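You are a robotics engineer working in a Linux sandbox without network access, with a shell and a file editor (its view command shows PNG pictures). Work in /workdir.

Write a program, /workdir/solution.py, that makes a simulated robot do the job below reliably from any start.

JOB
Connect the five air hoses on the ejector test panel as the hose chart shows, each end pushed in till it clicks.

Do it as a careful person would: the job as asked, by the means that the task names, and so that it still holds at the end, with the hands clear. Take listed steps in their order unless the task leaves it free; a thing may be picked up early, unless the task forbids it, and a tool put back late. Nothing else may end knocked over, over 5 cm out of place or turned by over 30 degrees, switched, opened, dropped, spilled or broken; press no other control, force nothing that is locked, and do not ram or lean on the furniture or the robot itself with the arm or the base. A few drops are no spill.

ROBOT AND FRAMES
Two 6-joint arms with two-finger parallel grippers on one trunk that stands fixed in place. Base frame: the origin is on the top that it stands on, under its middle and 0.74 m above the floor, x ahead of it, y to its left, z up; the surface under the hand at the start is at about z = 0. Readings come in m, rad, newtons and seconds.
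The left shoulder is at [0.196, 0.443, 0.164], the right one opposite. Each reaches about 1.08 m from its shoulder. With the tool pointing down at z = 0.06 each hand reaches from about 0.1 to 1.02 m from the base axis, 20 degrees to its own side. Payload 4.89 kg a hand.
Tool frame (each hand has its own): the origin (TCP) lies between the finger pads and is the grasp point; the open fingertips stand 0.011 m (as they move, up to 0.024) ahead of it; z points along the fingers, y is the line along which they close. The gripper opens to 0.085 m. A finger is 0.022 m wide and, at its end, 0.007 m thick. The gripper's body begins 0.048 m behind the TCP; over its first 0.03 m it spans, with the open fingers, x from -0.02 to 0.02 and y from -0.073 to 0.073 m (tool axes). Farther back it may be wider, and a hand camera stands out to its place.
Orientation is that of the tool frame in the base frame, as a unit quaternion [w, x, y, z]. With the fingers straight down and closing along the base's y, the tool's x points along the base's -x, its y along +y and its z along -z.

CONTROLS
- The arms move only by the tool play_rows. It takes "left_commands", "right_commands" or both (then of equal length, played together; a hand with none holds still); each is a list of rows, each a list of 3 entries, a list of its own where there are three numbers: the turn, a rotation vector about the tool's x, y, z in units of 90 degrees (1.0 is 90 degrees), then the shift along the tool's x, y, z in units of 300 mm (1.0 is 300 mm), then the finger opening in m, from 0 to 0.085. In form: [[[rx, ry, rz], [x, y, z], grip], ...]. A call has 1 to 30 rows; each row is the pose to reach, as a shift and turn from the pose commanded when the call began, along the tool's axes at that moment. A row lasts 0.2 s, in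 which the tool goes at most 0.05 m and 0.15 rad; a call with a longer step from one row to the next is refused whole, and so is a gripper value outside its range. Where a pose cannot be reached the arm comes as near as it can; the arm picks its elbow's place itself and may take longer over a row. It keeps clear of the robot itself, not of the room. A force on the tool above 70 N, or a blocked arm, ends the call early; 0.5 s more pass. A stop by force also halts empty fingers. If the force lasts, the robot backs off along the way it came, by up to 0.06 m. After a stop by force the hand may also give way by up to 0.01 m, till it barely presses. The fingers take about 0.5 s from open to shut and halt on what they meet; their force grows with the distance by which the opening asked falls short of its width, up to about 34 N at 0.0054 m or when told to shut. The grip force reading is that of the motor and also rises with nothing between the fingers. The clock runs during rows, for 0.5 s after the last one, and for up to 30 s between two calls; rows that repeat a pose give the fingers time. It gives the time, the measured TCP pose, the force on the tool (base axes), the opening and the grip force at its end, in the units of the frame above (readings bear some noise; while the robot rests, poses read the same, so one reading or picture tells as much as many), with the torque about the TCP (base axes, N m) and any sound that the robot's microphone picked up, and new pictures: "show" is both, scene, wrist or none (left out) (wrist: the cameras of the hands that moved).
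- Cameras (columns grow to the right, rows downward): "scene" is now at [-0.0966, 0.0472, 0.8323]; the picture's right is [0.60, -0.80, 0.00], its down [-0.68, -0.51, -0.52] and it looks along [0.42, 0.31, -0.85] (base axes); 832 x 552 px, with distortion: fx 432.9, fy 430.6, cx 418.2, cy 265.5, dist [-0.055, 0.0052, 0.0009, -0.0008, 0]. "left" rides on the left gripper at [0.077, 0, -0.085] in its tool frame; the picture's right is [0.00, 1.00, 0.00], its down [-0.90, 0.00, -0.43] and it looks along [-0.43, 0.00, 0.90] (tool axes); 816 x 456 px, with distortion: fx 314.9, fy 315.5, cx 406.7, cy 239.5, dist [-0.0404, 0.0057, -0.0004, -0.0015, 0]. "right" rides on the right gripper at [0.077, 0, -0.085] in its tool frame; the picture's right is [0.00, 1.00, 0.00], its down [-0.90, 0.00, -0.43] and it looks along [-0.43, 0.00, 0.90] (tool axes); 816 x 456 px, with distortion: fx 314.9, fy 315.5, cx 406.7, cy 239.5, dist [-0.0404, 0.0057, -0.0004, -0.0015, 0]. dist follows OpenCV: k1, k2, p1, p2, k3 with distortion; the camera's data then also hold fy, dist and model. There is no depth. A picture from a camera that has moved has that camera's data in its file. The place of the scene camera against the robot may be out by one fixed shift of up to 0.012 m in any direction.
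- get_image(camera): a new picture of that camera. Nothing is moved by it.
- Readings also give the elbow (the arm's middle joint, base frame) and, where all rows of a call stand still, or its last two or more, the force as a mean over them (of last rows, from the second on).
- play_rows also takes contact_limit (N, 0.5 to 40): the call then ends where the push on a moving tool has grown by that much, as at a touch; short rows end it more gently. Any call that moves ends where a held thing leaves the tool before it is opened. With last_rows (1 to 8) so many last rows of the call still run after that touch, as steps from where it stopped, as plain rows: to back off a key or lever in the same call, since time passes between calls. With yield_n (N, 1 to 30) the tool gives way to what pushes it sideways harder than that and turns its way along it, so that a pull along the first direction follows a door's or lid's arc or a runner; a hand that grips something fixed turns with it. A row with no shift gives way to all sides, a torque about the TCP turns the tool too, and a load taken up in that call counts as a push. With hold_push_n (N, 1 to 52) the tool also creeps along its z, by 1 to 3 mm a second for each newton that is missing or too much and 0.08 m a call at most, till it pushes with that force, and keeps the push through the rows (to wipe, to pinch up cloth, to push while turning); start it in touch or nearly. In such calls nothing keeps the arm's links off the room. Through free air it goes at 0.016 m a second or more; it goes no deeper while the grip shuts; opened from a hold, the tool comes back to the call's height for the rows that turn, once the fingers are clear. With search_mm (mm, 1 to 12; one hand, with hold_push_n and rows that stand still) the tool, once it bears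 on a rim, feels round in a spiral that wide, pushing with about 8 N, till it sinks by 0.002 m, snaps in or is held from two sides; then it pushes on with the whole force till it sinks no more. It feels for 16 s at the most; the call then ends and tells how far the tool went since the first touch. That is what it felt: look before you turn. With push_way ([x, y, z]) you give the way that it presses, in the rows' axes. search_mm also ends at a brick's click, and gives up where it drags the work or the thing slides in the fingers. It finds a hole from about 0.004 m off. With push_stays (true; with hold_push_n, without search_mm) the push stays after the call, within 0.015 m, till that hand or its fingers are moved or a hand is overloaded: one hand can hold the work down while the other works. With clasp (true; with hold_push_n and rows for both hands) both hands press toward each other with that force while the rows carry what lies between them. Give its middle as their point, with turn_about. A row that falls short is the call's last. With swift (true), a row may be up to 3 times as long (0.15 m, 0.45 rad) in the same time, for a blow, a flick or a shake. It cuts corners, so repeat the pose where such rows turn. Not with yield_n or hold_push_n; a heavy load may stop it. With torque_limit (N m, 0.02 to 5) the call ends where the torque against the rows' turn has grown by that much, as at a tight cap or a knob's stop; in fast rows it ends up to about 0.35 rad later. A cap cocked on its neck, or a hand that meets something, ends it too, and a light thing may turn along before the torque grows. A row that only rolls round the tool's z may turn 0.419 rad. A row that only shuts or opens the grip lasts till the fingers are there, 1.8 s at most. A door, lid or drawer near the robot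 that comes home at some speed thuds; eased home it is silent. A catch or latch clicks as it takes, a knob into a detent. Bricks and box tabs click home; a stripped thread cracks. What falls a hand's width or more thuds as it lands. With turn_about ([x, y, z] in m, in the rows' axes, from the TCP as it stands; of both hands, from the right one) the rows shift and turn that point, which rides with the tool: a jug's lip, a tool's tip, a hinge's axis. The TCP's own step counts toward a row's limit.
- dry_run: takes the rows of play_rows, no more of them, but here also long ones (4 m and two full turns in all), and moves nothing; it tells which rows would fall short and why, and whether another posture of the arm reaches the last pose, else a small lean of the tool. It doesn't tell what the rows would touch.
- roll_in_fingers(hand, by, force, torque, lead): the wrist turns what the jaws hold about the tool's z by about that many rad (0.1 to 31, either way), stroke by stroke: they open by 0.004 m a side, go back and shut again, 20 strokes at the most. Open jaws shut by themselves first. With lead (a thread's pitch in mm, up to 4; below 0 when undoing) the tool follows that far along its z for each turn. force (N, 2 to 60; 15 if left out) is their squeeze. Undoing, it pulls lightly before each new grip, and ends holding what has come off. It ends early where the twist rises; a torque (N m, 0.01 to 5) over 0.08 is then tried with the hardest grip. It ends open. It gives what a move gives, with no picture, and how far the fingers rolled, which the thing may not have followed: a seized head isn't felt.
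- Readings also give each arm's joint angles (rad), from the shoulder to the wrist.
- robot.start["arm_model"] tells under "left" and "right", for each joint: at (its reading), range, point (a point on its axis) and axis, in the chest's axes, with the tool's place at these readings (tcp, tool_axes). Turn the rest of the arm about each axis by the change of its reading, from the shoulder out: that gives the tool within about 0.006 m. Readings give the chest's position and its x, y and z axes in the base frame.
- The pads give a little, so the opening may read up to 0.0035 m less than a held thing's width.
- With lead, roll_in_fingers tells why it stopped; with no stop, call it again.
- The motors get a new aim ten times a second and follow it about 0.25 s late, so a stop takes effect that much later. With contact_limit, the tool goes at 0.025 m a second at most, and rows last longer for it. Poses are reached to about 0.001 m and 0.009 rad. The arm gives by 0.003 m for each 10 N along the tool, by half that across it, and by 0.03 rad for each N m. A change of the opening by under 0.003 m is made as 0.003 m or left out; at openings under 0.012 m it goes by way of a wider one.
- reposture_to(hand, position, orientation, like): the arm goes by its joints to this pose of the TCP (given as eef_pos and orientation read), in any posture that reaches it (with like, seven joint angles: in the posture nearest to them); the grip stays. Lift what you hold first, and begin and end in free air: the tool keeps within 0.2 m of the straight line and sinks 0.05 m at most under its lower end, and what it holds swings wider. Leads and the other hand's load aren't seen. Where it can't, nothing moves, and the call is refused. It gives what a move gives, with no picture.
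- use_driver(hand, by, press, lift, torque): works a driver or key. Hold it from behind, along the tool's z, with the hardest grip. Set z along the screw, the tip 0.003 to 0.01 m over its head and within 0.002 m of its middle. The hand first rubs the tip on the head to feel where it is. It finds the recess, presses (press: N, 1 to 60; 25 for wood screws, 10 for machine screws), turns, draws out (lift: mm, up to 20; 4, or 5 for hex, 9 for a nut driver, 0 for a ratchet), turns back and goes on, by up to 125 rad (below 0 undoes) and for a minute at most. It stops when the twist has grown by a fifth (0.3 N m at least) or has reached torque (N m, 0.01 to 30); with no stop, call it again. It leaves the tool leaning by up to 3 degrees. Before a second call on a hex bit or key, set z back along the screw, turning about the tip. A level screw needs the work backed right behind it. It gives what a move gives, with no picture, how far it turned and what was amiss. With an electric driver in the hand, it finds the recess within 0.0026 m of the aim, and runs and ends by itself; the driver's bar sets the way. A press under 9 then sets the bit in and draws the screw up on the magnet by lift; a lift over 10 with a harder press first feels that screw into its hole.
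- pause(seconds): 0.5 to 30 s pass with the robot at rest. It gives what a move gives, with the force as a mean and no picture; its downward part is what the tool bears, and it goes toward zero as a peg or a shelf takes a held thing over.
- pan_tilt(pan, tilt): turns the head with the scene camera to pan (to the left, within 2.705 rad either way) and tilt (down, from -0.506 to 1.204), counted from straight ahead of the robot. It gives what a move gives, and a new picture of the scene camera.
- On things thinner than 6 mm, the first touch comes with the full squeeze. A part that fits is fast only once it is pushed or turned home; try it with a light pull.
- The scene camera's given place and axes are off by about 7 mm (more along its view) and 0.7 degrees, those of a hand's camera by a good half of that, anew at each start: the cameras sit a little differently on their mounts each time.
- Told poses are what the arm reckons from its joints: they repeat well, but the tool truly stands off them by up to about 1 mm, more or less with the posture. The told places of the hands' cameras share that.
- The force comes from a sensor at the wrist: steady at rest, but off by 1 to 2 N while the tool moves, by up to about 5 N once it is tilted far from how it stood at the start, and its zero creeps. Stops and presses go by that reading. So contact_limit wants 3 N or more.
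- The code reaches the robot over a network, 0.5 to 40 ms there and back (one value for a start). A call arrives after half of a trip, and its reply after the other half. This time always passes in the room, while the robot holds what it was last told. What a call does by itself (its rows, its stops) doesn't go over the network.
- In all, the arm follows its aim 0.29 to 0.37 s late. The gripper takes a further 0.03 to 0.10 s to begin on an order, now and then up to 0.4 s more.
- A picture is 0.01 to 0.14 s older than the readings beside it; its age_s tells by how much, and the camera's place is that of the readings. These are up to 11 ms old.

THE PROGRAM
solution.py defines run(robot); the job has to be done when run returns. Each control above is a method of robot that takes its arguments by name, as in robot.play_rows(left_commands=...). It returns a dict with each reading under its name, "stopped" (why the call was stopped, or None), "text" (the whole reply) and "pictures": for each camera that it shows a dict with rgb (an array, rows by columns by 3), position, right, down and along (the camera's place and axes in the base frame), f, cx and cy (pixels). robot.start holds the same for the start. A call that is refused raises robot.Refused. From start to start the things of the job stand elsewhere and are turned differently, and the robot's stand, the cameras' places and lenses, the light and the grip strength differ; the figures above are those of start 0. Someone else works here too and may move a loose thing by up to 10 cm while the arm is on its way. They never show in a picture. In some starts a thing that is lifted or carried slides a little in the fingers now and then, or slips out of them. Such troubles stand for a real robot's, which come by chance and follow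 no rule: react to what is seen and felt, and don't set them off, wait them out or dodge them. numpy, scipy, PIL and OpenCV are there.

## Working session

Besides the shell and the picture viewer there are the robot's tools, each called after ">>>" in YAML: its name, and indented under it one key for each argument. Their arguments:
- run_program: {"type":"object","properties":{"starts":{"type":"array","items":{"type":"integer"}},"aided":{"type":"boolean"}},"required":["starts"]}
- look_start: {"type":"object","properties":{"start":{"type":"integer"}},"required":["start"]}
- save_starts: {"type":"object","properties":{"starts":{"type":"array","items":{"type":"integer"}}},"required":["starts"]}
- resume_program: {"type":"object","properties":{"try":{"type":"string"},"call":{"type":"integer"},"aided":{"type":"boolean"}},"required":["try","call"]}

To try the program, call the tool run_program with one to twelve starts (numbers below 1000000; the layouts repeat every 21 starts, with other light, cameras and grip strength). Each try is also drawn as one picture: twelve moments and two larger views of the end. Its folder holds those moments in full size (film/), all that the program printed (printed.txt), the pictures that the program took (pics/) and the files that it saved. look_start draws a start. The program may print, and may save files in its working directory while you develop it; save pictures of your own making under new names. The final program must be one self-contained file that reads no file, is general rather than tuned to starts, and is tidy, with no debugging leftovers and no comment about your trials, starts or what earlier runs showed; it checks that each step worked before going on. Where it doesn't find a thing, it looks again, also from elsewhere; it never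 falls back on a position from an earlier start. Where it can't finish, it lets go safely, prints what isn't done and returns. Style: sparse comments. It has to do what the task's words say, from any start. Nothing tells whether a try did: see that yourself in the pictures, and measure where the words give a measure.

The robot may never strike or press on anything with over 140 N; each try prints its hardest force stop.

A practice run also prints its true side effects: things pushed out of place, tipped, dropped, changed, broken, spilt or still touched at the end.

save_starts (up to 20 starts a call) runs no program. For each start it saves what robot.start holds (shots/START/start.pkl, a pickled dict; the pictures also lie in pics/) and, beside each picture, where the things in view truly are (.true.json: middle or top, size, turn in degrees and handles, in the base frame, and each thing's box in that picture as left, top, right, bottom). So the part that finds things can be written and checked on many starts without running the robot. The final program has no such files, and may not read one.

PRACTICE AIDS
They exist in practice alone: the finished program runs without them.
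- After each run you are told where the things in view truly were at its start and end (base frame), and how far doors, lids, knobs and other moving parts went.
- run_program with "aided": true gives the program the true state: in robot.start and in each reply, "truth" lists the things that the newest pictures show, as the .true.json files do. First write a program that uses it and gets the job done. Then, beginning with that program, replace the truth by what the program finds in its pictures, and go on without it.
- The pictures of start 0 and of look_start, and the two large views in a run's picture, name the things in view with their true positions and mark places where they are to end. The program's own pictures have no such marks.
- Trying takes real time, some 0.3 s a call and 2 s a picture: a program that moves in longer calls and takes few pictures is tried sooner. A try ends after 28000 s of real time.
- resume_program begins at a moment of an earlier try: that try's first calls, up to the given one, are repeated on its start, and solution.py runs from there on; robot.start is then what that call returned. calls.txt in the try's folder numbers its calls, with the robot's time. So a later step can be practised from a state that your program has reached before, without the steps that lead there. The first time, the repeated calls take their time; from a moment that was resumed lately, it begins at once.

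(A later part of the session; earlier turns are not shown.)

```bash
cd /workdir; ls; wc -l src/*.py; cat dev/build.sh; cat src/f_job.py
```

```text
__pycache__
dev
pics
runs
shots
solution.py
src
start0
  326 src/a_geom.py
  103 src/b_arm.py
  192 src/c_view.py
  243 src/d_find.py
  317 src/e_plan.py
  695 src/f_job.py
 1876 total
#!/bin/bash
cd /workdir
if [ "$1" = final ]; then cat src/[a-z]_*.py | grep -v '#dev$' > solution.py
else cat src/[a-z]_*.py dev/hooks.py > solution.py; fi
python -m pyflakes solution.py 2>/dev/null || python -m py_compile solution.py
wc -l solution.py


# ---------------------------------------------------------------- measuring what is held

FLOPS = np.radians(np.arange(-140, 141, 2))


def sight_port(views, guess):
    """Where the pictures put a port's mouth."""
    A, b = np.eye(3), guess.copy()
    for view in views:
        pixel = find_bore(view, guess, 0.003)
        if pixel is not None:
            ray = view.rays(pixel)[0]
            weight = 12 * (np.eye(3) - np.outer(ray, ray))
            A, b = A + weight, b + weight @ view.eye
    return np.linalg.solve(A, b)


def sight_hold(view, hold, colour):
    """The hold, corrected if the sleeve's edges show that it has slid in the fingers."""
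    (p, R), axis, sideways = view.pose, held_axis(hold), np.eye(3)[1]
    side, shifts = np.cross(sideways, axis), np.arange(-0.01, 0.01, 0.0001)
    metal = np.sqrt(view.gray + 5) if colour == "black" else (
        np.sqrt(view.rgb.min(2) + 5.0) - 0.5 * view.stain(colour) / np.sqrt(view.gray + 20))
    metal = cv2.GaussianBlur(metal, (0, 0), 0.6)
    marks = hold.centre + np.array([[FRONT - 0.0003, 0.0062], [REAR, 0.0043], [FERRULE, 0.0041]]) @ [axis, side]
    steps = []
    for mark, half, sign in zip(marks, (0.0015, 0.0035, 0.0025), (1, -1, 1)):
        points = mark + shifts[:, None, None] * axis + np.outer(np.linspace(-half, half, 9), sideways)
        steps.append(np.maximum(sign * np.gradient(sample(metal, view.project(p + points @ R.T), 0.0).mean(1)), 0))
    match = ndimage.maximum_filter1d(steps, 15).prod(0)
    if match.max() < 0.005:
        return hold
    steps = np.array(steps) * (np.abs(shifts - shifts[match > 0.98 * match.max()].mean()) < 0.0013)
    weights = np.maximum(steps - 0.6 * steps.max(1, keepdims=True), 0) + 1e-12
    slid = weights @ shifts / weights.sum(1)
    normals = np.cross(sideways, marks + np.outer(slid, axis) - R.T @ (view.eye - p))[::2]
    along, aside = np.linalg.solve(normals @ np.c_[axis, side], normals @ axis * slid[::2]) - 0.0005
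    log('   sight', 1000 * along, 1000 * aside, 1000 * (slid[1] - slid[2]), match.max())  #dev
    if not 0.0001 < slid[1] - slid[2] < 0.0011:
        return hold
    return hold._replace(centre=hold.centre + along * (abs(along) > 0.0012) * axis
                         + aside * (abs(aside) > 0.0023) * side)


def flop_scores(view, end):
    """For each of FLOPS, how much the far end of the held hose seems to hang that way."""
    R, covered = view.pose[1], cv2.dilate(view.hand.astype(np.float32), np.ones((13, 13)))
    out, reach, drop = np.meshgrid(azimuth(-R[:, 0]) + FLOPS, np.arange(0.14, 0.181, 0.01),
                                   np.arange(0.02, 0.091, 0.005), indexing="ij")
    centres = end.centre + reach[..., None] * heading(out) - drop[..., None] * UP
    axis = 0.45 * heading(out) - 0.893 * UP
    frame = np.stack([axis, unit(np.cross(axis, centres - view.eye))], -2)

    def share(along, aside):
        points = centres[..., None, :] + np.array(list(itertools.product(along, aside))) @ frame
        hidden = (np.abs(unit(points - view.eye) @ R[:, 1]) < 0.11) | (sample(covered, view.project(points)) > 0)
        shown = np.where(hidden, np.nan, view.shows(end.colour, points))
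        return np.nansum(shown, -1) / np.maximum(np.isfinite(shown).sum(-1), 1), np.isfinite(shown).mean(-1)

    body, seen = share(np.linspace(-0.014, 0.005, 5), [-0.004, 0, 0.004])
    flanks = [share(np.linspace(-0.025, 0.005, 5), [aside])[0] for aside in (-0.013, 0.013)]
    tail = np.max([share([-0.032, -0.04, -0.048], [aside])[0] for aside in (-0.004, 0, 0.004)], 0)
    score = np.maximum(body + 0.3 * tail - np.maximum(*flanks) - 0.5 * share([0.016, 0.022], [-0.006, 0.006])[0],
                       0.5 * body)
    score = (np.where(seen > 0.45, score, 0.7 - 0.06 * FLOPS[:, None, None] ** 2)
             - 0.08 * ((drop - 0.051) / 0.025) ** 2 - 0.08 * ((reach - 0.167) / 0.02) ** 2)
    # The near part of the hose already bends toward the same side.
    gap = np.linspace(-0.006, 0.006, 25)
    profile = sample(view.stain(end.colour), view.project(end.centre - 0.047 * end.axis + np.outer(gap, R[:, 1])))
    bend = 210 * gap[ndimage.uniform_filter1d(profile, 7, mode="nearest").argmax()]
    # Far to the side only the middle of the hose is in the picture.
    root = End(end.colour, 0.069 * UP, -UP)
    middle = end.centre + turned_about(hanging_hose(root, 0)[25:48] - root.centre, out[:, 0, 0])
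    off = sample(ndimage.distance_transform_edt(~view.mask(end.colour)), view.project(middle))
    met = (off * view.depth(middle) / view.f < 0.012) & np.isfinite(view.shows(end.colour, middle))
    far = np.clip(4 * (np.abs(FLOPS) - 1.5), 0, 1) * (bend * np.sign(FLOPS) > 0.4) * np.minimum(met.sum(1) / 6, 1)
    return score.max((1, 2)) + 0.35 * far - np.clip(0.5 * np.abs(np.clip(FLOPS, -1.3, 1.3) - bend) - 0.2, 0, 0.4)


# ---------------------------------------------------------------- the job

LOOKOUTS = ((0.3, 0.41, 0.36), (0.3, 0.3, 0.4), (0.26, 0.5, 0.4))
CALIBRATION = (((-0.02, 0.17, 0.28), (-0.02, 0.06, 0), (0.7, -0.7, 0)), ((0.09, 0, 0.24), (-0.05, 0, 0.05), (0, -1, 0)),
               ((-0.04, 0, 0.22), (-0.04, 0, 0), (1, 0.3, 0)), ((-0.02, -0.17, 0.28), (-0.02, -0.06, 0), (0.3, 1, 0)))
CHART_EYES, CHART_MIDDLE = ((0.03, -0.04, 0.36), (0.02, -0.1, 0.39), (0.05, 0.08, 0.38)), (0.26, 0, 0.12)
LEFT_REST, RIGHT_REST = np.array([0.3, 0.0, 1.5, 1.5, np.pi / 2, 0.0]), np.array([0.5, -0.3, 0.32])
HIGH, CARRY, FIRM = 0.21, 0.33, 22.0
SEARCHES = ((-0.24, 0.24, 0.33), (-0.32, 0.0, 0.25), (0.0, 0.3, 0.25))
TURNING_PLACE = (0.1, -0.08, CARRY)
LAYING_PLACES = ((-0.13, -0.31, 0.014), (-0.07, -0.39, 0.014), (-0.1, -0.24, 0.014))
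PECKS = sorted(itertools.product(np.arange(-3, 4) * 0.0022, np.arange(-1, 2) * 0.0018),
               key=lambda at: np.hypot(at[0] + 0.0008, 2.2 * at[1]))[:15]
SETBACKS_PER_HOSE, MOST_STEPS = 8, 70


class Setback(Exception):
    pass


def spread(x0, x1, y0, y1, z=0.01):
    return np.array([(x, y, z) for x in np.linspace(x0, x1, 5) for y in np.linspace(y0, y1, 4)])


def spots_on(end):
    return end.centre + np.outer([TIP, FRONT, MIDDLE, REAR, FERRULE - 0.01], end.axis)


def clutter(lying, end):
    """The points of hoses on the table, but for those of this end."""
    return lying[to_segment(lying, *(end.centre + np.outer([TIP, -0.05], end.axis))) > 0.0095]


class Job:
    def __init__(self, robot):
        self.robot = robot
        self.arm = Arm(robot, Room(np.array(LOOKOUTS[0]) * [1, 1, 0] + [0.07, 0, 0]))
        self.hoses, self.latched = [], set()
        self.standoff, self.unloaded, self.hold, self.dropped = None, None, None, False
        self.shunned, self.tried = collections.defaultdict(list), collections.defaultdict(list)
        self.setbacks, self.snags = collections.Counter(), collections.Counter()
        self.laying_places = itertools.cycle(LAYING_PLACES)

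    @property
    def room(self):
        return self.arm.room

    def tour(self, poses, floor):
        arm, views = self.arm, []
        for p, R in poses:
            if arm.travel(p, R, floor, hold=2):
                arm.idle.append((arm.pose[1], arm.force))
                views.append(arm.look())
        return views

    def survey(self, points, distance=0.33, count=3):
        self.rise(HIGH)
        return self.tour(viewpoints(self.room, points, distance, count, self.arm.joints, HIGH, 0.7), HIGH)

    def rise(self, height, limit=3.5):
        """Goes up, feeling for hoses on the way; False if every way is barred."""
        arm, start = self.arm, self.arm.aim
        if start[0][2] > height - 0.005:
            return True
        for way in itertools.islice(exits(self.room, *start, arm.width, height), 4):
            if arm.play(chain([arm.aim, *way], 0.01, 0.1), contact_limit=limit):
                return True
            log('   rise barred', arm.pose[0], arm.force)  #dev
            back = way[:-1] if arm.pose[0][2] > start[0][2] + 0.002 else []
            arm.play(chain([arm.aim, *back, start], 0.01, 0.1), contact_limit=10)
        return False

    def park_right_arm(self):
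        start = self.robot.start
        w, x, y, z = start["right_orientation"]
        shift = Rotation.from_quat([x, y, z, w]).inv().apply(RIGHT_REST - start["right_eef_pos"])
        self.robot.play_rows(right_commands=[[[0, 0, 0], (shift * t / 0.3).tolist(), 0.085]
                                             for t in np.linspace(0, 1, int(norm(shift) / 0.04) + 2)[1:]])

    def locate_panel(self):
        for eye in np.array(LOOKOUTS):
            views = self.tour([camera_pose(eye, eye * [1, 1, 0], [1, 0, 0])], 0.2)
            room = find_panel(views[0]) if views else None
            if room:
                self.arm.room = room
                views += self.tour([camera_pose(room.place(eye), room.place(at), away)
                                    for eye, at, away in CALIBRATION], 0.15)
                fitted = calibrate(views, room)
                if fitted:
                    self.arm.mount, self.arm.room = fitted
                    log('ROOM', self.arm.mount, self.room.origin, self.room.yaw)  #dev
                    return
        raise Setback("the panel was not found")

    def study_chart(self):
        room = self.room
        for eye in CHART_EYES:
            for view in self.tour([camera_pose(room.place(eye), room.place(CHART_MIDDLE), [1, 0, 0.5], 0.15)], 0.2):
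                self.hoses = read_chart(view, room) or []
            if self.hoses:
                log('CHART', self.hoses)  #dev
                return
        raise Setback("the chart could not be read")

    def loose_ends(self, views, colour):
        room = self.room
        plugs = [plugged_end(room, port, colour).centre for port in room.plugged]

        def loose(end):
            return all(norm(end.centre - plug) > 0.012 for plug in plugs) and room.to_hoses(end.centre) > 0.008

        ends = [self.settled(end) for end in find_ends(views, colour, room) if loose(end)]
        for end in list(ends) if len(ends) % 2 else ():
            _, other, share = trace(views, end, room)
            log('  partner', share, other.centre, other.axis, versus(other))  #dev
            if (share > 0.85 and (judge(views, other) > 0.3).sum() >= 2 and loose(other)
                    and all(norm(other.centre - known.centre) > 0.012 for known in ends)):
                ends.append(self.settled(other, 3))
        for end in ends: log('  found', end.centre, end.axis, versus(end))  #dev
        return ends

    def settled(self, end, doubt=1):
        """Puts an end that seems to lie on the table exactly on it, and none below it."""
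        table, slope = self.room.origin[2], end.axis[2]
        if abs(end.centre[2] - table - SLEEVE_R) < 0.0018 * doubt and abs(slope) < 0.05 * doubt ** 2:
            return End(end.colour, np.r_[end.centre[:2], table + SLEEVE_R], unit(end.axis * [1, 1, 0]))
        lowest = min(along * slope - radius * norm(end.axis[:2])
                     for along, radius in ((TIP - 0.0008, 0.002), (FRONT, SLEEVE_R), (CHAMFER, SLEEVE_R)))
        return end._replace(centre=np.r_[end.centre[:2], max(end.centre[2], table - lowest)])

    def refine(self, end, grip=None):
        """Measures an end from close by, in postures like that of the grip."""
        near = inverse(grip.p, grip.R) if grip else self.arm.joints
        views = []
        for p, R in viewpoints(self.room, spots_on(end), 0.19, 4, near, end.centre[2] + 0.05, 0.4, end.axis):
            views += self.tour([(p, R)], min(p[2], HIGH))
            if len(views) < 2:
                continue
            for guess in itertools.chain([end], (other for other in find_ends(views, end.colour, self.room)
                                                 if norm(other.centre - end.centre) < 0.015)):
                fitted, shares = fit_end(views, fit_end(views, guess)[0])
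                log('  refine', fitted.centre, fitted.axis, shares, versus(fitted))  #dev
                if sorted(shares)[-2] > 0.9 - 0.1 * len(views):
                    return self.settled(fitted), [view for view, share in zip(views, shares) if share > 0.5]
        raise Setback(f"the {end.colour} end is not where it was seen")

    def confirm(self, end, views):
        """A last look at an end, which may have crept or been moved."""
        view = self.arm.look()
        fitted, shares = fit_end(views + [view], end)
        log('  standoff', fitted.centre, fitted.axis, shares, versus(fitted))  #dev
        if shares[-1] < 0.5:
            alone, (share,) = fit_end([view], fit_end([view], end)[0])
            log('  standoff alone', alone.centre, alone.axis, share, versus(alone))  #dev
            if share > max(0.6, shares[-1] + 0.2):
                shift = alone.centre - end.centre + MIDDLE * (alone.axis - end.axis)
                ray = unit(end.centre - view.eye)
                fitted, shares = end._replace(centre=end.centre + shift - ray * (shift @ ray)), [share]
        if shares[-1] < 0.3 or norm(fitted.centre - end.centre) > 0.006 or fitted.axis @ end.axis < 0.98:
            raise Setback(f"the {end.colour} end has moved")
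        return self.settled(fitted)

    def take(self, end, grip, views):
        arm = self.arm
        log('  grip', grip.cost, grip.p, 'lean', grip.hold.lean, 'depth', grip.depth, 'skew', grip.skew, 'roll', grip.roll, 'back', grip.back)  #dev
        above = grip.p + STANDOFF * grip.back
        if not arm.travel(above, grip.R, min(above[2], 0.1), grip=grip.opening, hold=2):
            raise Setback(f"no way leads to the {end.colour} end")
        end = self.confirm(end, views)
        p, R, _ = grip_pose(end, grip.roll, grip.hold.lean, grip.depth, grip.skew)
        self.standoff, self.unloaded = arm.aim, arm.load
        for opening in (grip.opening, grip.opening - 0.009):
            arm.move(p + 0.6 * STANDOFF * grip.back, R, step=0.01)
            if opening != arm.grip:
                arm.play([], grip=opening, hold=2)
            if arm.move(p, R, step=0.004, hold=2, contact_limit=5):
                arm.settle(p, R)
                break
            if norm(arm.pose[0] - p) < max(0.003, grip.depth - 0.0045):
                arm.move(arm.pose[0] + 0.0007 * grip.back, R, hold=1)
                break
        else:
            raise Setback(f"the fingers met something on their way to the {end.colour} end")
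        p, R = arm.pose
        arm.play([], grip=0, hold=3)
        arm.trail.clear()
        log('  closed', arm.width, arm.reply['left_gripper_force'], arm.force, arm.pose[0] - p)  #dev
        if not self.holding():
< truncated lines 293-421 >
... and plugs the held end in."""
        room, colour = self.room, hoses[0].colour
        if not self.rise(CARRY, 6):
            raise Setback(f"the {colour} hose caught on something")
        self.check_grip()
        port, way, out = self.present(colour, self.landings(room, hoses), bearable)
        hose = next(hose for hose in hoses if port in hose.ports)
        self.tried[port].append(out)
        self.seat(hose, port, way, 0.1, hanging_hose(plugged_end(room, port, colour), out))
        self.snags[hose], self.shunned[hose] = 0, []

    def landings(self, room, hoses):
        return {port: landing_costs(room, hose, port) + sum(
            2.5 * np.exp(-(wrap(AZIMUTHS - out) / 0.5) ** 2) for out in self.tried[port])
            for hose in hoses for port in hose.ports}

    def carry_high(self, tip, way=None):
        """Brings the held end upright over tip; with no way given, by the least motion."""
        arm = self.arm
        if way is None:
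            q = inverse(*upright(self.hold, tip, AZIMUTHS))
            free = self.room.clearance(q, 0.014) > 0.005
            way = AZIMUTHS[np.where(free, np.abs(q - arm.joints) @ JOINT_WEIGHTS, np.inf).argmin()]
        arrived = arm.travel(*upright(self.hold, tip, way), CARRY - 0.04, speed=0.7, hold=4)
        self.check_grip()
        return way if arrived else None

    def sight_flop(self, colour, way):
        """How far from straight ahead the held hose hangs; a turn of the hand tells it from the background."""
        arm, belief, home = self.arm, 0 * FLOPS, self.arm.aim
        tip = self.held(colour).centre - TIP * UP
        for pose in (upright(self.hold, tip, way + 0.3), upright(self.hold, tip, way - 0.3)):
            if self.room.clearance(inverse(*pose), 0.014) > 0.003:
                arm.move(*pose, turn=0.06, hold=4)
                scores = flop_scores(arm.look(), self.held(colour))
                belief = (scores - ((FLOPS[:, None] - FLOPS) / 0.5) ** 2).max(1)
                arm.move(*home, turn=0.06, hold=4)
                break
        belief = belief + flop_scores(arm.look(), self.held(colour))
        log('   held', versus(self.held(colour)), true_flop(self, colour, way), 'belief', belief.max())  #dev
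        return FLOPS[belief.argmax()]

    def present(self, colour, landings, bearable):
        """Holds a first end over the port, and in the way, from which its hose falls best."""
        spot, choice = self.room.place(TURNING_PLACE), None
        way = self.carry_high(spot)
        for tries_left in (3, 2, 1, 0):
            if way is None:
                break
            flop = self.sight_flop(colour, way)
            costs = first_costs(self.room, colour, landings, self.hold, flop)
            best = min(costs, key=costs.get, default=None)
            log('  flop', np.degrees(flop), 'now', choice, costs.get(choice), 'best', best, costs.get(best))  #dev
            if best is None or (choice and costs[best] > bearable):
                break
            if choice in costs and costs[choice] < (costs[best] + 0.6 if tries_left else bearable):
                return choice[0], way, way + np.pi + flop
            if choice:
                self.carry_high(spot)
            choice = best
            self.carry_high(spot, AZIMUTHS[choice[1]])
            way = self.carry_high(self.room.port(choice[0]) * [1, 1, 0] + (CARRY - 0.04) * UP, AZIMUTHS[choice[1]])
        raise Setback(f"held by this end, the {colour} hose would fall out of reach")

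    def follow_hose(self, hose, port):
        """Looks at the hose in a port from more and more sides; gives its other end and the views."""
        root = plugged_end(self.room, port, hose.colour)
        ring = root.centre * [1, 1, 0] + circle(0.17, 12) + 0.03 * UP
        views, expected = [], self.room.hoses[hose]
        for points, distance in ((np.vstack([expected[::6], expected[-1] + circle(0.04, 6) - 0.03 * UP]), 0.3),
                                 (ring, 0.4), (ring[:7], 0.33), (ring[6:], 0.33)):
            views = views[-3:] + self.survey(points, distance)
            if len(views) < 3:
                continue
            points, end, share = trace(views, root, self.room)
            log('  traced', share, end.centre, end.axis, versus(end))  #dev
            if share > 0.9 and (judge(views, end) > 0.3).sum() >= 2:
                self.room.hoses[hose] = points
                fitted, shares = fit_end(views, fit_end(views, end)[0])
                log('  fitted', shares, versus(fitted))  #dev
                return fitted if sorted(shares)[-2] > 0.65 else end, views
        raise Setback(f"the hose in {port} could not be followed to its other end")

    def second_end(self, hose, first):
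        """Plugs in the free end of a hose that sits in first."""
        arm, room, port = self.arm, self.room, fellow(hose, first)
        end, views = self.follow_hose(hose, first)
        own, lying = room.hoses[hose], lying_hoses(views, room)
        carries = {lean: Carry(room, hose, first, lean) for lean in LEANS}

        def planned(end):
            hoses = [clutter(lying, end), own[norm(own - end.centre) > 0.05], *carries[LEANS[0]].hoses]
            plan = plan_second(room, end, carries, hoses, self.shunned[hose])
            log('  plan second', plan and plan[0], 'out', np.degrees(azimuth(end.centre - room.port(first))), norm((end.centre - room.port(first))[:2]))  #dev
            if plan is None or plan[0] > 5.3 + 1.5 * self.setbacks[hose]:
                self.snags[hose] += 1
                raise Setback(f"the free end of the hose in {first} cannot be brought to {port}")
            return plan[1:]

        def slack():
            log('      carry', arm.pose[0], arm.load - self.unloaded, norm(arm.load - self.unloaded))  #dev
            return norm(arm.load - self.unloaded) < 4 and self.holding() and "pop" not in arm.heard

        end, views = self.refine(end, planned(end)[0])
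        grip, path = planned(end)
        self.shunned[hose].append(grip.roll)
        self.take(end, grip, views)
        if not arm.follow(path, 5, slack):
            self.check_grip()
            raise Setback(f"the {hose.colour} hose caught on something")
        way = azimuth(path[-1][1][:, 0])
        self.seat(hose, port, way, 0.05, seated_arch(room, hose))
        arm.room = room.with_hose(room.hoses[hose])
        self.follow_hose(hose, port)

    def seat(self, hose, port, way, height, line):
        """Lowers the held end from height over a port, pushes it in and lets go; the hose then lies along line."""
        arm, colour, views = self.arm, hose.colour, []
        for above in (height, 0.018):
            arm.move(*upright(self.hold, self.room.port(port) + above * UP, way), step=0.012, hold=2)
            self.check_grip()
            views.append(arm.look())
            log('   held', versus(self.held(colour)), true_flop(self, colour, way))  #dev
            self.hold = sight_hold(views[-1], self.hold, colour)
        mouth = sight_port(views, self.room.port(port))
        self.mouth = mouth; log('  seat', port, 'way', np.degrees(way), 'mouth-port', 1000 * (mouth - self.room.port(port)))  #dev
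        p, R = upright(self.hold, mouth, way)
        arm.heard.discard("snap")
        trail = list(arm.trail)
        for ahead, aside in PECKS:
            log('    peck', ahead, aside)  #dev
            if self.push(p + ahead * heading(way) + aside * R[:, 1], R):
                break
            arm.move(np.r_[arm.pose[0][:2], max(arm.pose[0][2], p[2]) + 0.003], R, loaded=True)
            arm.trail = list(trail)
        else:
            raise Setback(f"the {colour} end did not find the bore of {port}")
        self.room.plugged[port], self.room.hoses[hose], self.dropped = colour, line, False
        if not self.clicked():
            self.rock(mouth)
        self.let_go(retreat(way, azimuth(line[len(line) // 2] - mouth)))
        if not self.clicked():
            raise Setback(f"the {colour} end did not click in {port}")
        self.latched.add(port)
        print(f"the {colour} end clicked in {port}")

    def clicked(self):
        return "snap" in self.arm.heard

    def press(self, step):
        """One step down, giving way sideways; gives the force after it."""
        arm = self.arm
        arm.move(arm.aim[0] + 0.00017 * (arm.load - self.unloaded) * [1, 1, 0] - step * UP, hold=2, loaded=True)
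        self.check_grip()
        return (arm.load - self.unloaded)[2]

    def push(self, p, R):
        """Presses the held end down through the pose p; False if it misses the bore."""
        arm = self.arm
        arm.move(p + 0.0025 * UP, R, step=0.006, hold=2)
        arm.settle(p + 0.0025 * UP, R)
        self.unloaded, force, touch, inside = arm.load, 0, None, False
        while force < FIRM and arm.pose[0][2] > p[2] - HOME_DEPTH - 0.002 and not self.clicked():
            force = self.press(0.001 if inside else 0.0013)
            moved = arm.pose[0] - p
            log('     push', 1000 * moved, arm.load - self.unloaded, arm.heard)  #dev
            if inside or self.clicked():
                continue
            if norm(moved[:2]) > 0.0035 or (force < 5 and moved[2] < (touch[0] - 0.003 if touch else -0.006)):
                return False
            if touch is None and force > 2.5:
                touch = (moved[2], force)
            elif touch and force > max(8.5, touch[1] + 4):
                inside = touch[0] - moved[2] > 0.00012 * (force - touch[1])
                if not inside:
                    return False
        return inside or self.clicked()

    def rock(self, mouth):
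        """Presses again with the hand leant to and fro, as the end may have turned in the fingers."""
        arm, leant = self.arm, 0.0
        for angle in (-0.08, 0.08, -0.16, 0.16, 0.0):
            p, R = arm.pose
            turn = rotation((angle - leant) * R[:, 1])
            p, R = mouth + turn @ (p - mouth), turn @ arm.aim[1]
            if self.clicked() or self.room.clearance(inverse(p + 0.004 * UP, R), 0.014) < -0.004:
                continue
            arm.move(p - 0.002 * UP, R, turn=0.04, hold=2, loaded=True)
            leant, force = angle, 0
            while force < FIRM and arm.pose[0][2] > p[2] - 0.002 and not self.clicked():
                force = self.press(0.001)
                log('     rock', angle, 1000 * (arm.pose[0] - p), arm.load - self.unloaded, arm.heard)  #dev

    def let_go(self, shifts):
        arm = self.arm
        p, R = arm.pose
        arm.play([(p, R)], hold=1, loaded=True)
        arm.play([], grip=LOOSE - 0.002, hold=2)
        arm.play(chain([(p + shift, R) for shift in (0 * UP, *shifts)], 0.008, 0.1), hold=1)
        self.standoff = None
        self.rise(HIGH)

    def recover(self):
        """Takes what the hand holds back to where it came from, and lets go."""
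        arm = self.arm
        arm.aim = arm.pose
        if arm.grip == 0:
            if arm.trail and (arm.width < 0.003 or not arm.follow(arm.trail[::-1], 10)):
                self.standoff = None
            arm.play([], grip=LOOSE + 0.006, hold=3)
        if self.standoff:
            arm.follow([self.standoff], 15)
        self.standoff = None
        self.rise(HIGH)
        arm.play([], grip=LOOSE)

    def inspect(self):
        """Looks at the ends that were plugged in, and forgets those that are not home."""
        room, popped = self.room, "pop" in self.arm.heard
        self.arm.heard.clear()
        plugs = {port: plugged_end(room, port, colour) for port, colour in room.plugged.items()}
        for distance in (0.26, 0.32, 0.22) if plugs else ():
            views = self.survey(np.array([end.centre + s * UP for end in plugs.values() for s in (-0.009, 0.02)]),
                                distance, 4)
            if len(views) < 2:
                continue
            count = len(self.latched)
            for port, end in plugs.items():
                empty = any(find_bore(view, room.port(port), 0.001) is not None for view in views)
                fitted, shares = fit_end(views, end)
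                seen = sum(share > 0.65 for share in shares) >= 2
                log('  inspect', port, empty, seen, 1000 * (fitted.centre - end.centre), np.round(shares, 2))  #dev
                if empty and not seen:
                    room.plugged.pop(port, None)
                if (empty and not seen) or (popped and seen and fitted.centre[2] > end.centre[2] + 0.0025):
                    self.latched.discard(port)
            if not popped or len(self.latched) < count:
                break
        for hose in self.hoses:
            if not set(hose.ports) & set(room.plugged):
                room.hoses.pop(hose, None)

    def undone(self):
        return [hose for hose in self.hoses if not set(hose.ports) <= self.latched]

    def work(self):
        for _ in range(MOST_STEPS):
            todo = [hose for hose in self.undone() if self.setbacks[hose] < SETBACKS_PER_HOSE]
            if not todo:
                break
            hoses = next_hoses(self.room, [hose for hose in todo if hose in self.room.hoses] or todo)
            hose = hoses[0]
            ports = sorted((port for port in hose.ports if port in self.room.plugged), key=self.latched.__contains__)
            log('STEP', hose, ports, self.snags[hose])  #dev
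            try:
                if not ports:
                    self.first_end(hoses)
                elif ports[0] not in self.latched:
                    self.reseat(hose, ports[0])
                elif self.snags[hose] > 1:
                    self.replug(hose, ports[0])
                else:
                    self.second_end(hose, ports[0])
                if "pop" in self.arm.heard or not self.undone():
                    self.inspect()
            except (Setback, self.robot.Refused) as setback:
                print(setback)
                log('SETBACK', setback); DEV['setbacks'] = DEV.get('setbacks', 0) + 1  #dev
                if DEV['setbacks'] > 7: return  #dev
                self.setbacks[hose] += 1
                self.snags[hose] += 1
                self.recover()
                if "pop" in self.arm.heard or self.setbacks[hose] > 2:
                    self.inspect()

    def finish(self):
        with contextlib.suppress(self.robot.Refused):
            self.recover()
            self.arm.travel(*forward(LEFT_REST), HIGH)
        for hose in self.undone():
            print(f"not done: the {hose.colour} hose from {hose.ports[0]} to {hose.ports[1]}")
        if self.hoses and not self.undone():
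            print("all five hoses are connected")


def run(robot):
    job = Job(robot)
    try:
        job.park_right_arm()
        job.locate_panel()
        job.study_chart()
        job.arm.play([], grip=LOOSE)
        job.work()
    except (Setback, robot.Refused) as setback:
        print(f"not done: {setback}")
    finally:
        job.finish()
    log('DONE', len(job.latched), 'setbacks', DEV.get('setbacks', 0))  #dev
```

```bash
cd /workdir; sed -n 285,425p src/f_job.py; cat src/b_arm.py
```

```text
    def check_grip(self):
        if not self.holding():
            self.dropped = True
            raise Setback("the end slipped out of the fingers")

    def choose_end(self, colour, side):
        """Searches the table, that side first, for the end that is best to take; gives it, a grip and what lies by."""
        room, options = self.room, []
        bands = [(0.16 * side, 0.38 * side), (-0.16 * side, -0.38 * side)]
        bands.insert(0 if self.dropped else 2, (-0.18, 0.18))
        for (x0, x1, distance), band in itertools.product(SEARCHES, bands):
            views = self.survey(room.place(spread(x0, x1, *band)), distance)
            if len(views) < 2:
                continue
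            lying = lying_hoses(views, room)
            for end in self.loose_ends(views, colour):
                hoses = [clutter(lying, end), *room.hoses.values()]
                tries = sum(norm(end.centre - place) < 0.02 for place in self.shunned[colour])
                extra = 3 * tries + 20 * self.dropped * room.to_panel(end.centre)
                options += [(grip.cost + extra, tries, end, grip, hoses)
                            for grip in grips(room, end, hoses, LEANS + CROSS_LEANS)[:1]]
            if any(tries < 2 for _, tries, *_ in options):
                break
        if not options:
            raise Setback(f"no {colour} hose was found within reach")
        return min(options, key=lambda option: option[0])[2:]

    def first_end(self, hoses):
        """Picks up a loose hose and plugs one end of it in, as one of these like hoses."""
        arm, colour = self.arm, hoses[0].colour
        end, grip, around = self.choose_end(colour, 1 if sum(PORTS[port][1] for port in hoses[0].ports) > 0 else -1)
        self.shunned[colour].append(end.centre)
        end, views = self.refine(end, grip)
        found = grips(self.room, end, around, LEANS + CROSS_LEANS)
        if not found:
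            raise Setback(f"the {colour} end is out of reach")
        self.take(end, found[0], views)
        arm.move(arm.aim[0] + 0.02 * UP, step=0.02)
        if found[0].hold.lean in LEANS:
            self.plug_first(hoses, 7 + 1.5 * self.setbacks[hoses[0]])
        else:
            self.lay_out(colour)

    def lay_out(self, colour):
        """Lays the held hose down in the open, where its ends are easy to take; gives the held end's place."""
        arm, room = self.arm, self.room
        place = room.place(next(self.laying_places))
        R = tool_axes(-room.R[:, 0], UP, self.hold.lean)
        p = place - R @ self.hold.centre
        if not (self.rise(CARRY + 0.05, 6) and arm.travel(p + room.R @ [0.13, 0, 0.35], R, CARRY, 0.7)
                and arm.travel(p, R, speed=0.4, hold=3)):
            raise Setback(f"the {colour} hose could not be laid out")
        self.check_grip()
        arm.play([], grip=LOOSE + 0.006, hold=3)
        self.standoff, self.dropped = None, False
        self.rise(HIGH)
        arm.play([], grip=LOOSE)
        return place

    def draw_out(self, hose, port, extra_cost):
        """Takes the end that stands in a port, sets it upright and draws it out; gives the way that the hand leans."""
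        arm, room, own = self.arm, self.room, self.room.hoses[hose]
        end = plugged_end(room, port, hose.colour)
        found = grips(room, end, [own[norm(own - end.centre) > 0.06], *room.without(hose).hoses.values()])
        if not found:
            raise Setback(f"the {hose.colour} end in {port} is out of reach")
        grip = min(found, key=lambda grip: grip.cost + extra_cost(grip)
                   + 1.5 * sum(grip.roll @ roll > 0.85 for roll in self.shunned[port]))
        self.shunned[port].append(grip.roll)
        self.rise(HIGH)
        try:
            end, views = self.refine(end, grip)
        except Setback:
            self.inspect()
            raise
        self.take(end, grip, views)
        way, held = azimuth(arm.aim[1][:, 0]), self.held(hose.colour)
        for height in (held.centre[2] + TIP * held.axis[2] - room.port(port)[2], 0.012):
            pose = upright(self.hold, room.port(port) + height * UP, way)
            arm.move(*pose, step=0.002, turn=0.03, hold=2, loaded=True)
            log('    draw', height, arm.load - self.unloaded, arm.width, arm.heard)  #dev
        arm.heard.discard("pop")
        if not self.holding() or norm(arm.load - self.unloaded) > 5:
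            self.let_go([0 * UP])
            raise Setback(f"the {hose.colour} end is stuck in {port}")
        del room.plugged[port]
        self.latched.discard(port)
        self.dropped = True
        return way

    def reseat(self, hose, port):
        """Pushes in anew an end that stands in its port but has not clicked."""
        self.seat(hose, port, self.draw_out(hose, port, lambda grip: 0), 0.03, self.room.hoses[hose])

    def replug(self, hose, port):
        """Draws a first end out of its port again, by a grip from which its hose will fall better."""
        cleared, own = self.room.without(hose), self.room.hoses[hose]
        out, landings = azimuth(own[len(own) // 3] - own[0]), self.landings(cleared, [hose])

        @functools.cache
        def outlook(way):
            flop = wrap(out - way - np.pi)
            costs = first_costs(cleared, hose.colour, landings, full_hold(LEANS[0]), np.clip(flop, -1.3, 1.3))
            return min(costs.values(), default=20) + 5 * max(abs(flop) - 1.2, 0)

        self.draw_out(hose, port, lambda grip: outlook(round(azimuth(grip.roll), 3)))
        self.arm.room = cleared
        if self.setbacks[hose] % 4 == 3:
            self.shunned[hose.colour].append(self.lay_out(hose.colour))
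        else:
            self.plug_first([hose], np.inf)

    def plug_first(self, hoses, bearable):
        """Lifts the held hose clear and plugs the held end in."""
        room, colour = self.room, hoses[0].colour
        if not self.rise(CARRY, 6):
            raise Setback(f"the {colour} hose caught on something")
        self.check_grip()
        port, way, out = self.present(colour, self.landings(room, hoses), bearable)
        hose = next(hose for hose in hoses if port in hose.ports)
        self.tried[port].append(out)
        self.seat(hose, port, way, 0.1, hanging_hose(plugged_end(room, port, colour), out))
        self.snags[hose], self.shunned[hose] = 0, []

    def landings(self, room, hoses):
        return {port: landing_costs(room, hose, port) + sum(
            2.5 * np.exp(-(wrap(AZIMUTHS - out) / 0.5) ** 2) for out in self.tried[port])
            for hose in hoses for port in hose.ports}

    def carry_high(self, tip, way=None):
        """Brings the held end upright over tip; with no way given, by the least motion."""
        arm = self.arm
        if way is None:
            q = inverse(*upright(self.hold, tip, AZIMUTHS))
            free = self.room.clearance(q, 0.014) > 0.005
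            way = AZIMUTHS[np.where(free, np.abs(q - arm.joints) @ JOINT_WEIGHTS, np.inf).argmin()]
        arrived = arm.travel(*upright(self.hold, tip, way), CARRY - 0.04, speed=0.7, hold=4)
        self.check_grip()
        return way if arrived else None

    def sight_flop(self, colour, way):


# ---------------------------------------------------------------- moving

class Arm:
    def __init__(self, robot, room):
        self.robot, self.room = robot, room
        self.reply = robot.start
        self.aim = self.pose
        self.grip = min(self.width, 0.085)
        self.mount = np.zeros(6)
        self.heard, self.trail, self.idle = set(), [], []

    @property
    def pose(self):
        w, x, y, z = self.reply["left_orientation"]
        return np.array(self.reply["left_eef_pos"]), Rotation.from_quat([x, y, z, w]).as_matrix()

    @property
    def joints(self):
        return np.delete(self.reply["left_joint angles"], 2)

    @property
    def width(self):
        return self.reply["left_grip_width"]

    @property
    def force(self):
        return np.array(self.reply.get("left_mean force", self.reply["left_contact_force"]))

    @property
    def load(self):
        """The force, less the part that readings with an idle hand put down to its orientation."""
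        terms = np.array([np.r_[R.ravel(), 1] for R, _ in self.idle])
        gains = np.linalg.solve(terms.T @ terms + 0.05 * np.eye(10), terms.T @ [force for _, force in self.idle])
        return self.force - np.r_[self.pose[1].ravel(), 1] @ gains

    def listen(self, reply):
        self.reply = reply
        self.heard |= {sound for text in reply["text"].split("\n") if text.startswith("heard")
                       for sound in ("snap", "pop") if sound in text}

    def play(self, poses, grip=None, hold=0, loaded=False, **options):
        """Runs through poses; False if the arm was stopped or fell short."""
        if grip is not None:
            self.grip = grip
        poses = chain([self.aim] + (poses or [self.aim]), 0.048, 0.145)
        poses += poses[-1:] * hold
        for first in range(0, len(poses), 30):
            part = poses[first:first + 30]
            p0, R0 = self.aim
            rows = [[(turn_between(R0, R) / (np.pi / 2)).tolist(), (R0.T @ (p - p0) / 0.3).tolist(), self.grip]
                    for p, R in part]
            self.listen(self.robot.play_rows(left_commands=rows, **options))
            self.aim = part[-1]
            p, R = self.pose
            astray = norm(p - self.aim[0]) > 0.004 or norm(turn_between(R, self.aim[1])) > 0.025
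            if self.reply["stopped"] or (astray and not loaded):
                self.aim = self.pose
                gaps = [norm(at - p) + 0.1 * norm(turn_between(turned, R)) for at, turned in part]
                self.trail += part[:np.argmin(gaps)]
                return False
            self.trail += part
        return True

    def follow(self, poses, limit, carry_on=lambda: True):
        """Like play, but gently and in short calls, with a check after each."""
        path = chain([self.aim] + poses, 0.03, 0.13)
        return all(self.play(path[k:k + 6], contact_limit=limit) and carry_on() for k in range(0, len(path), 6))

    def move(self, p, R=None, step=0.03, turn=0.1, **options):
        return self.play(chain([self.aim, (p, self.aim[1] if R is None else R)], step, turn), **options)

    def settle(self, p, R):
        """Takes out what is left between the aim and the reached pose."""
        for _ in range(2):
            at, turned = self.pose
            if norm(at - p) < 0.0005 and norm(turn_between(turned, R)) < 0.007:
                break
            self.aim = self.pose
            self.move(p, R, hold=2)

    def travel(self, p, R, floor=0.0, speed=1.0, grip=None, hold=1):
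        """Goes to a pose by a free path."""
        goal = inverse(p, R)
        for _ in range(3):
            opening = max(self.width, self.grip if grip is None else grip) if self.grip else self.width
            path = None if np.isnan(goal).any() else self.room.route(self.joints, goal, opening, floor)
            if path is None:
                return False
            q = np.concatenate([np.linspace(a, b, 200) for a, b in zip(path, path[1:])])
            at, turned = forward(q)
            cost = np.maximum.reduce([
                norm(np.diff(at, axis=0)) / 0.042, np.abs(np.diff(q, axis=0)).max(1) / 0.14,
                Rotation.from_matrix(turned[:-1].swapaxes(1, 2) @ turned[1:]).magnitude() / 0.125]) / speed
            total = np.r_[0, np.cumsum(cost)]
            picks = np.searchsorted(total, np.linspace(0, total[-1], int(total[-1]) + 2)[1:-1])
            if self.play([(at[i], turned[i]) for i in picks] + [(p, R)], grip=grip, hold=hold):
                return True
        return False

    def look(self):
        return View(self.robot.get_image(camera="left")["pictures"]["left"], self.mount, self.pose, self.width)
```

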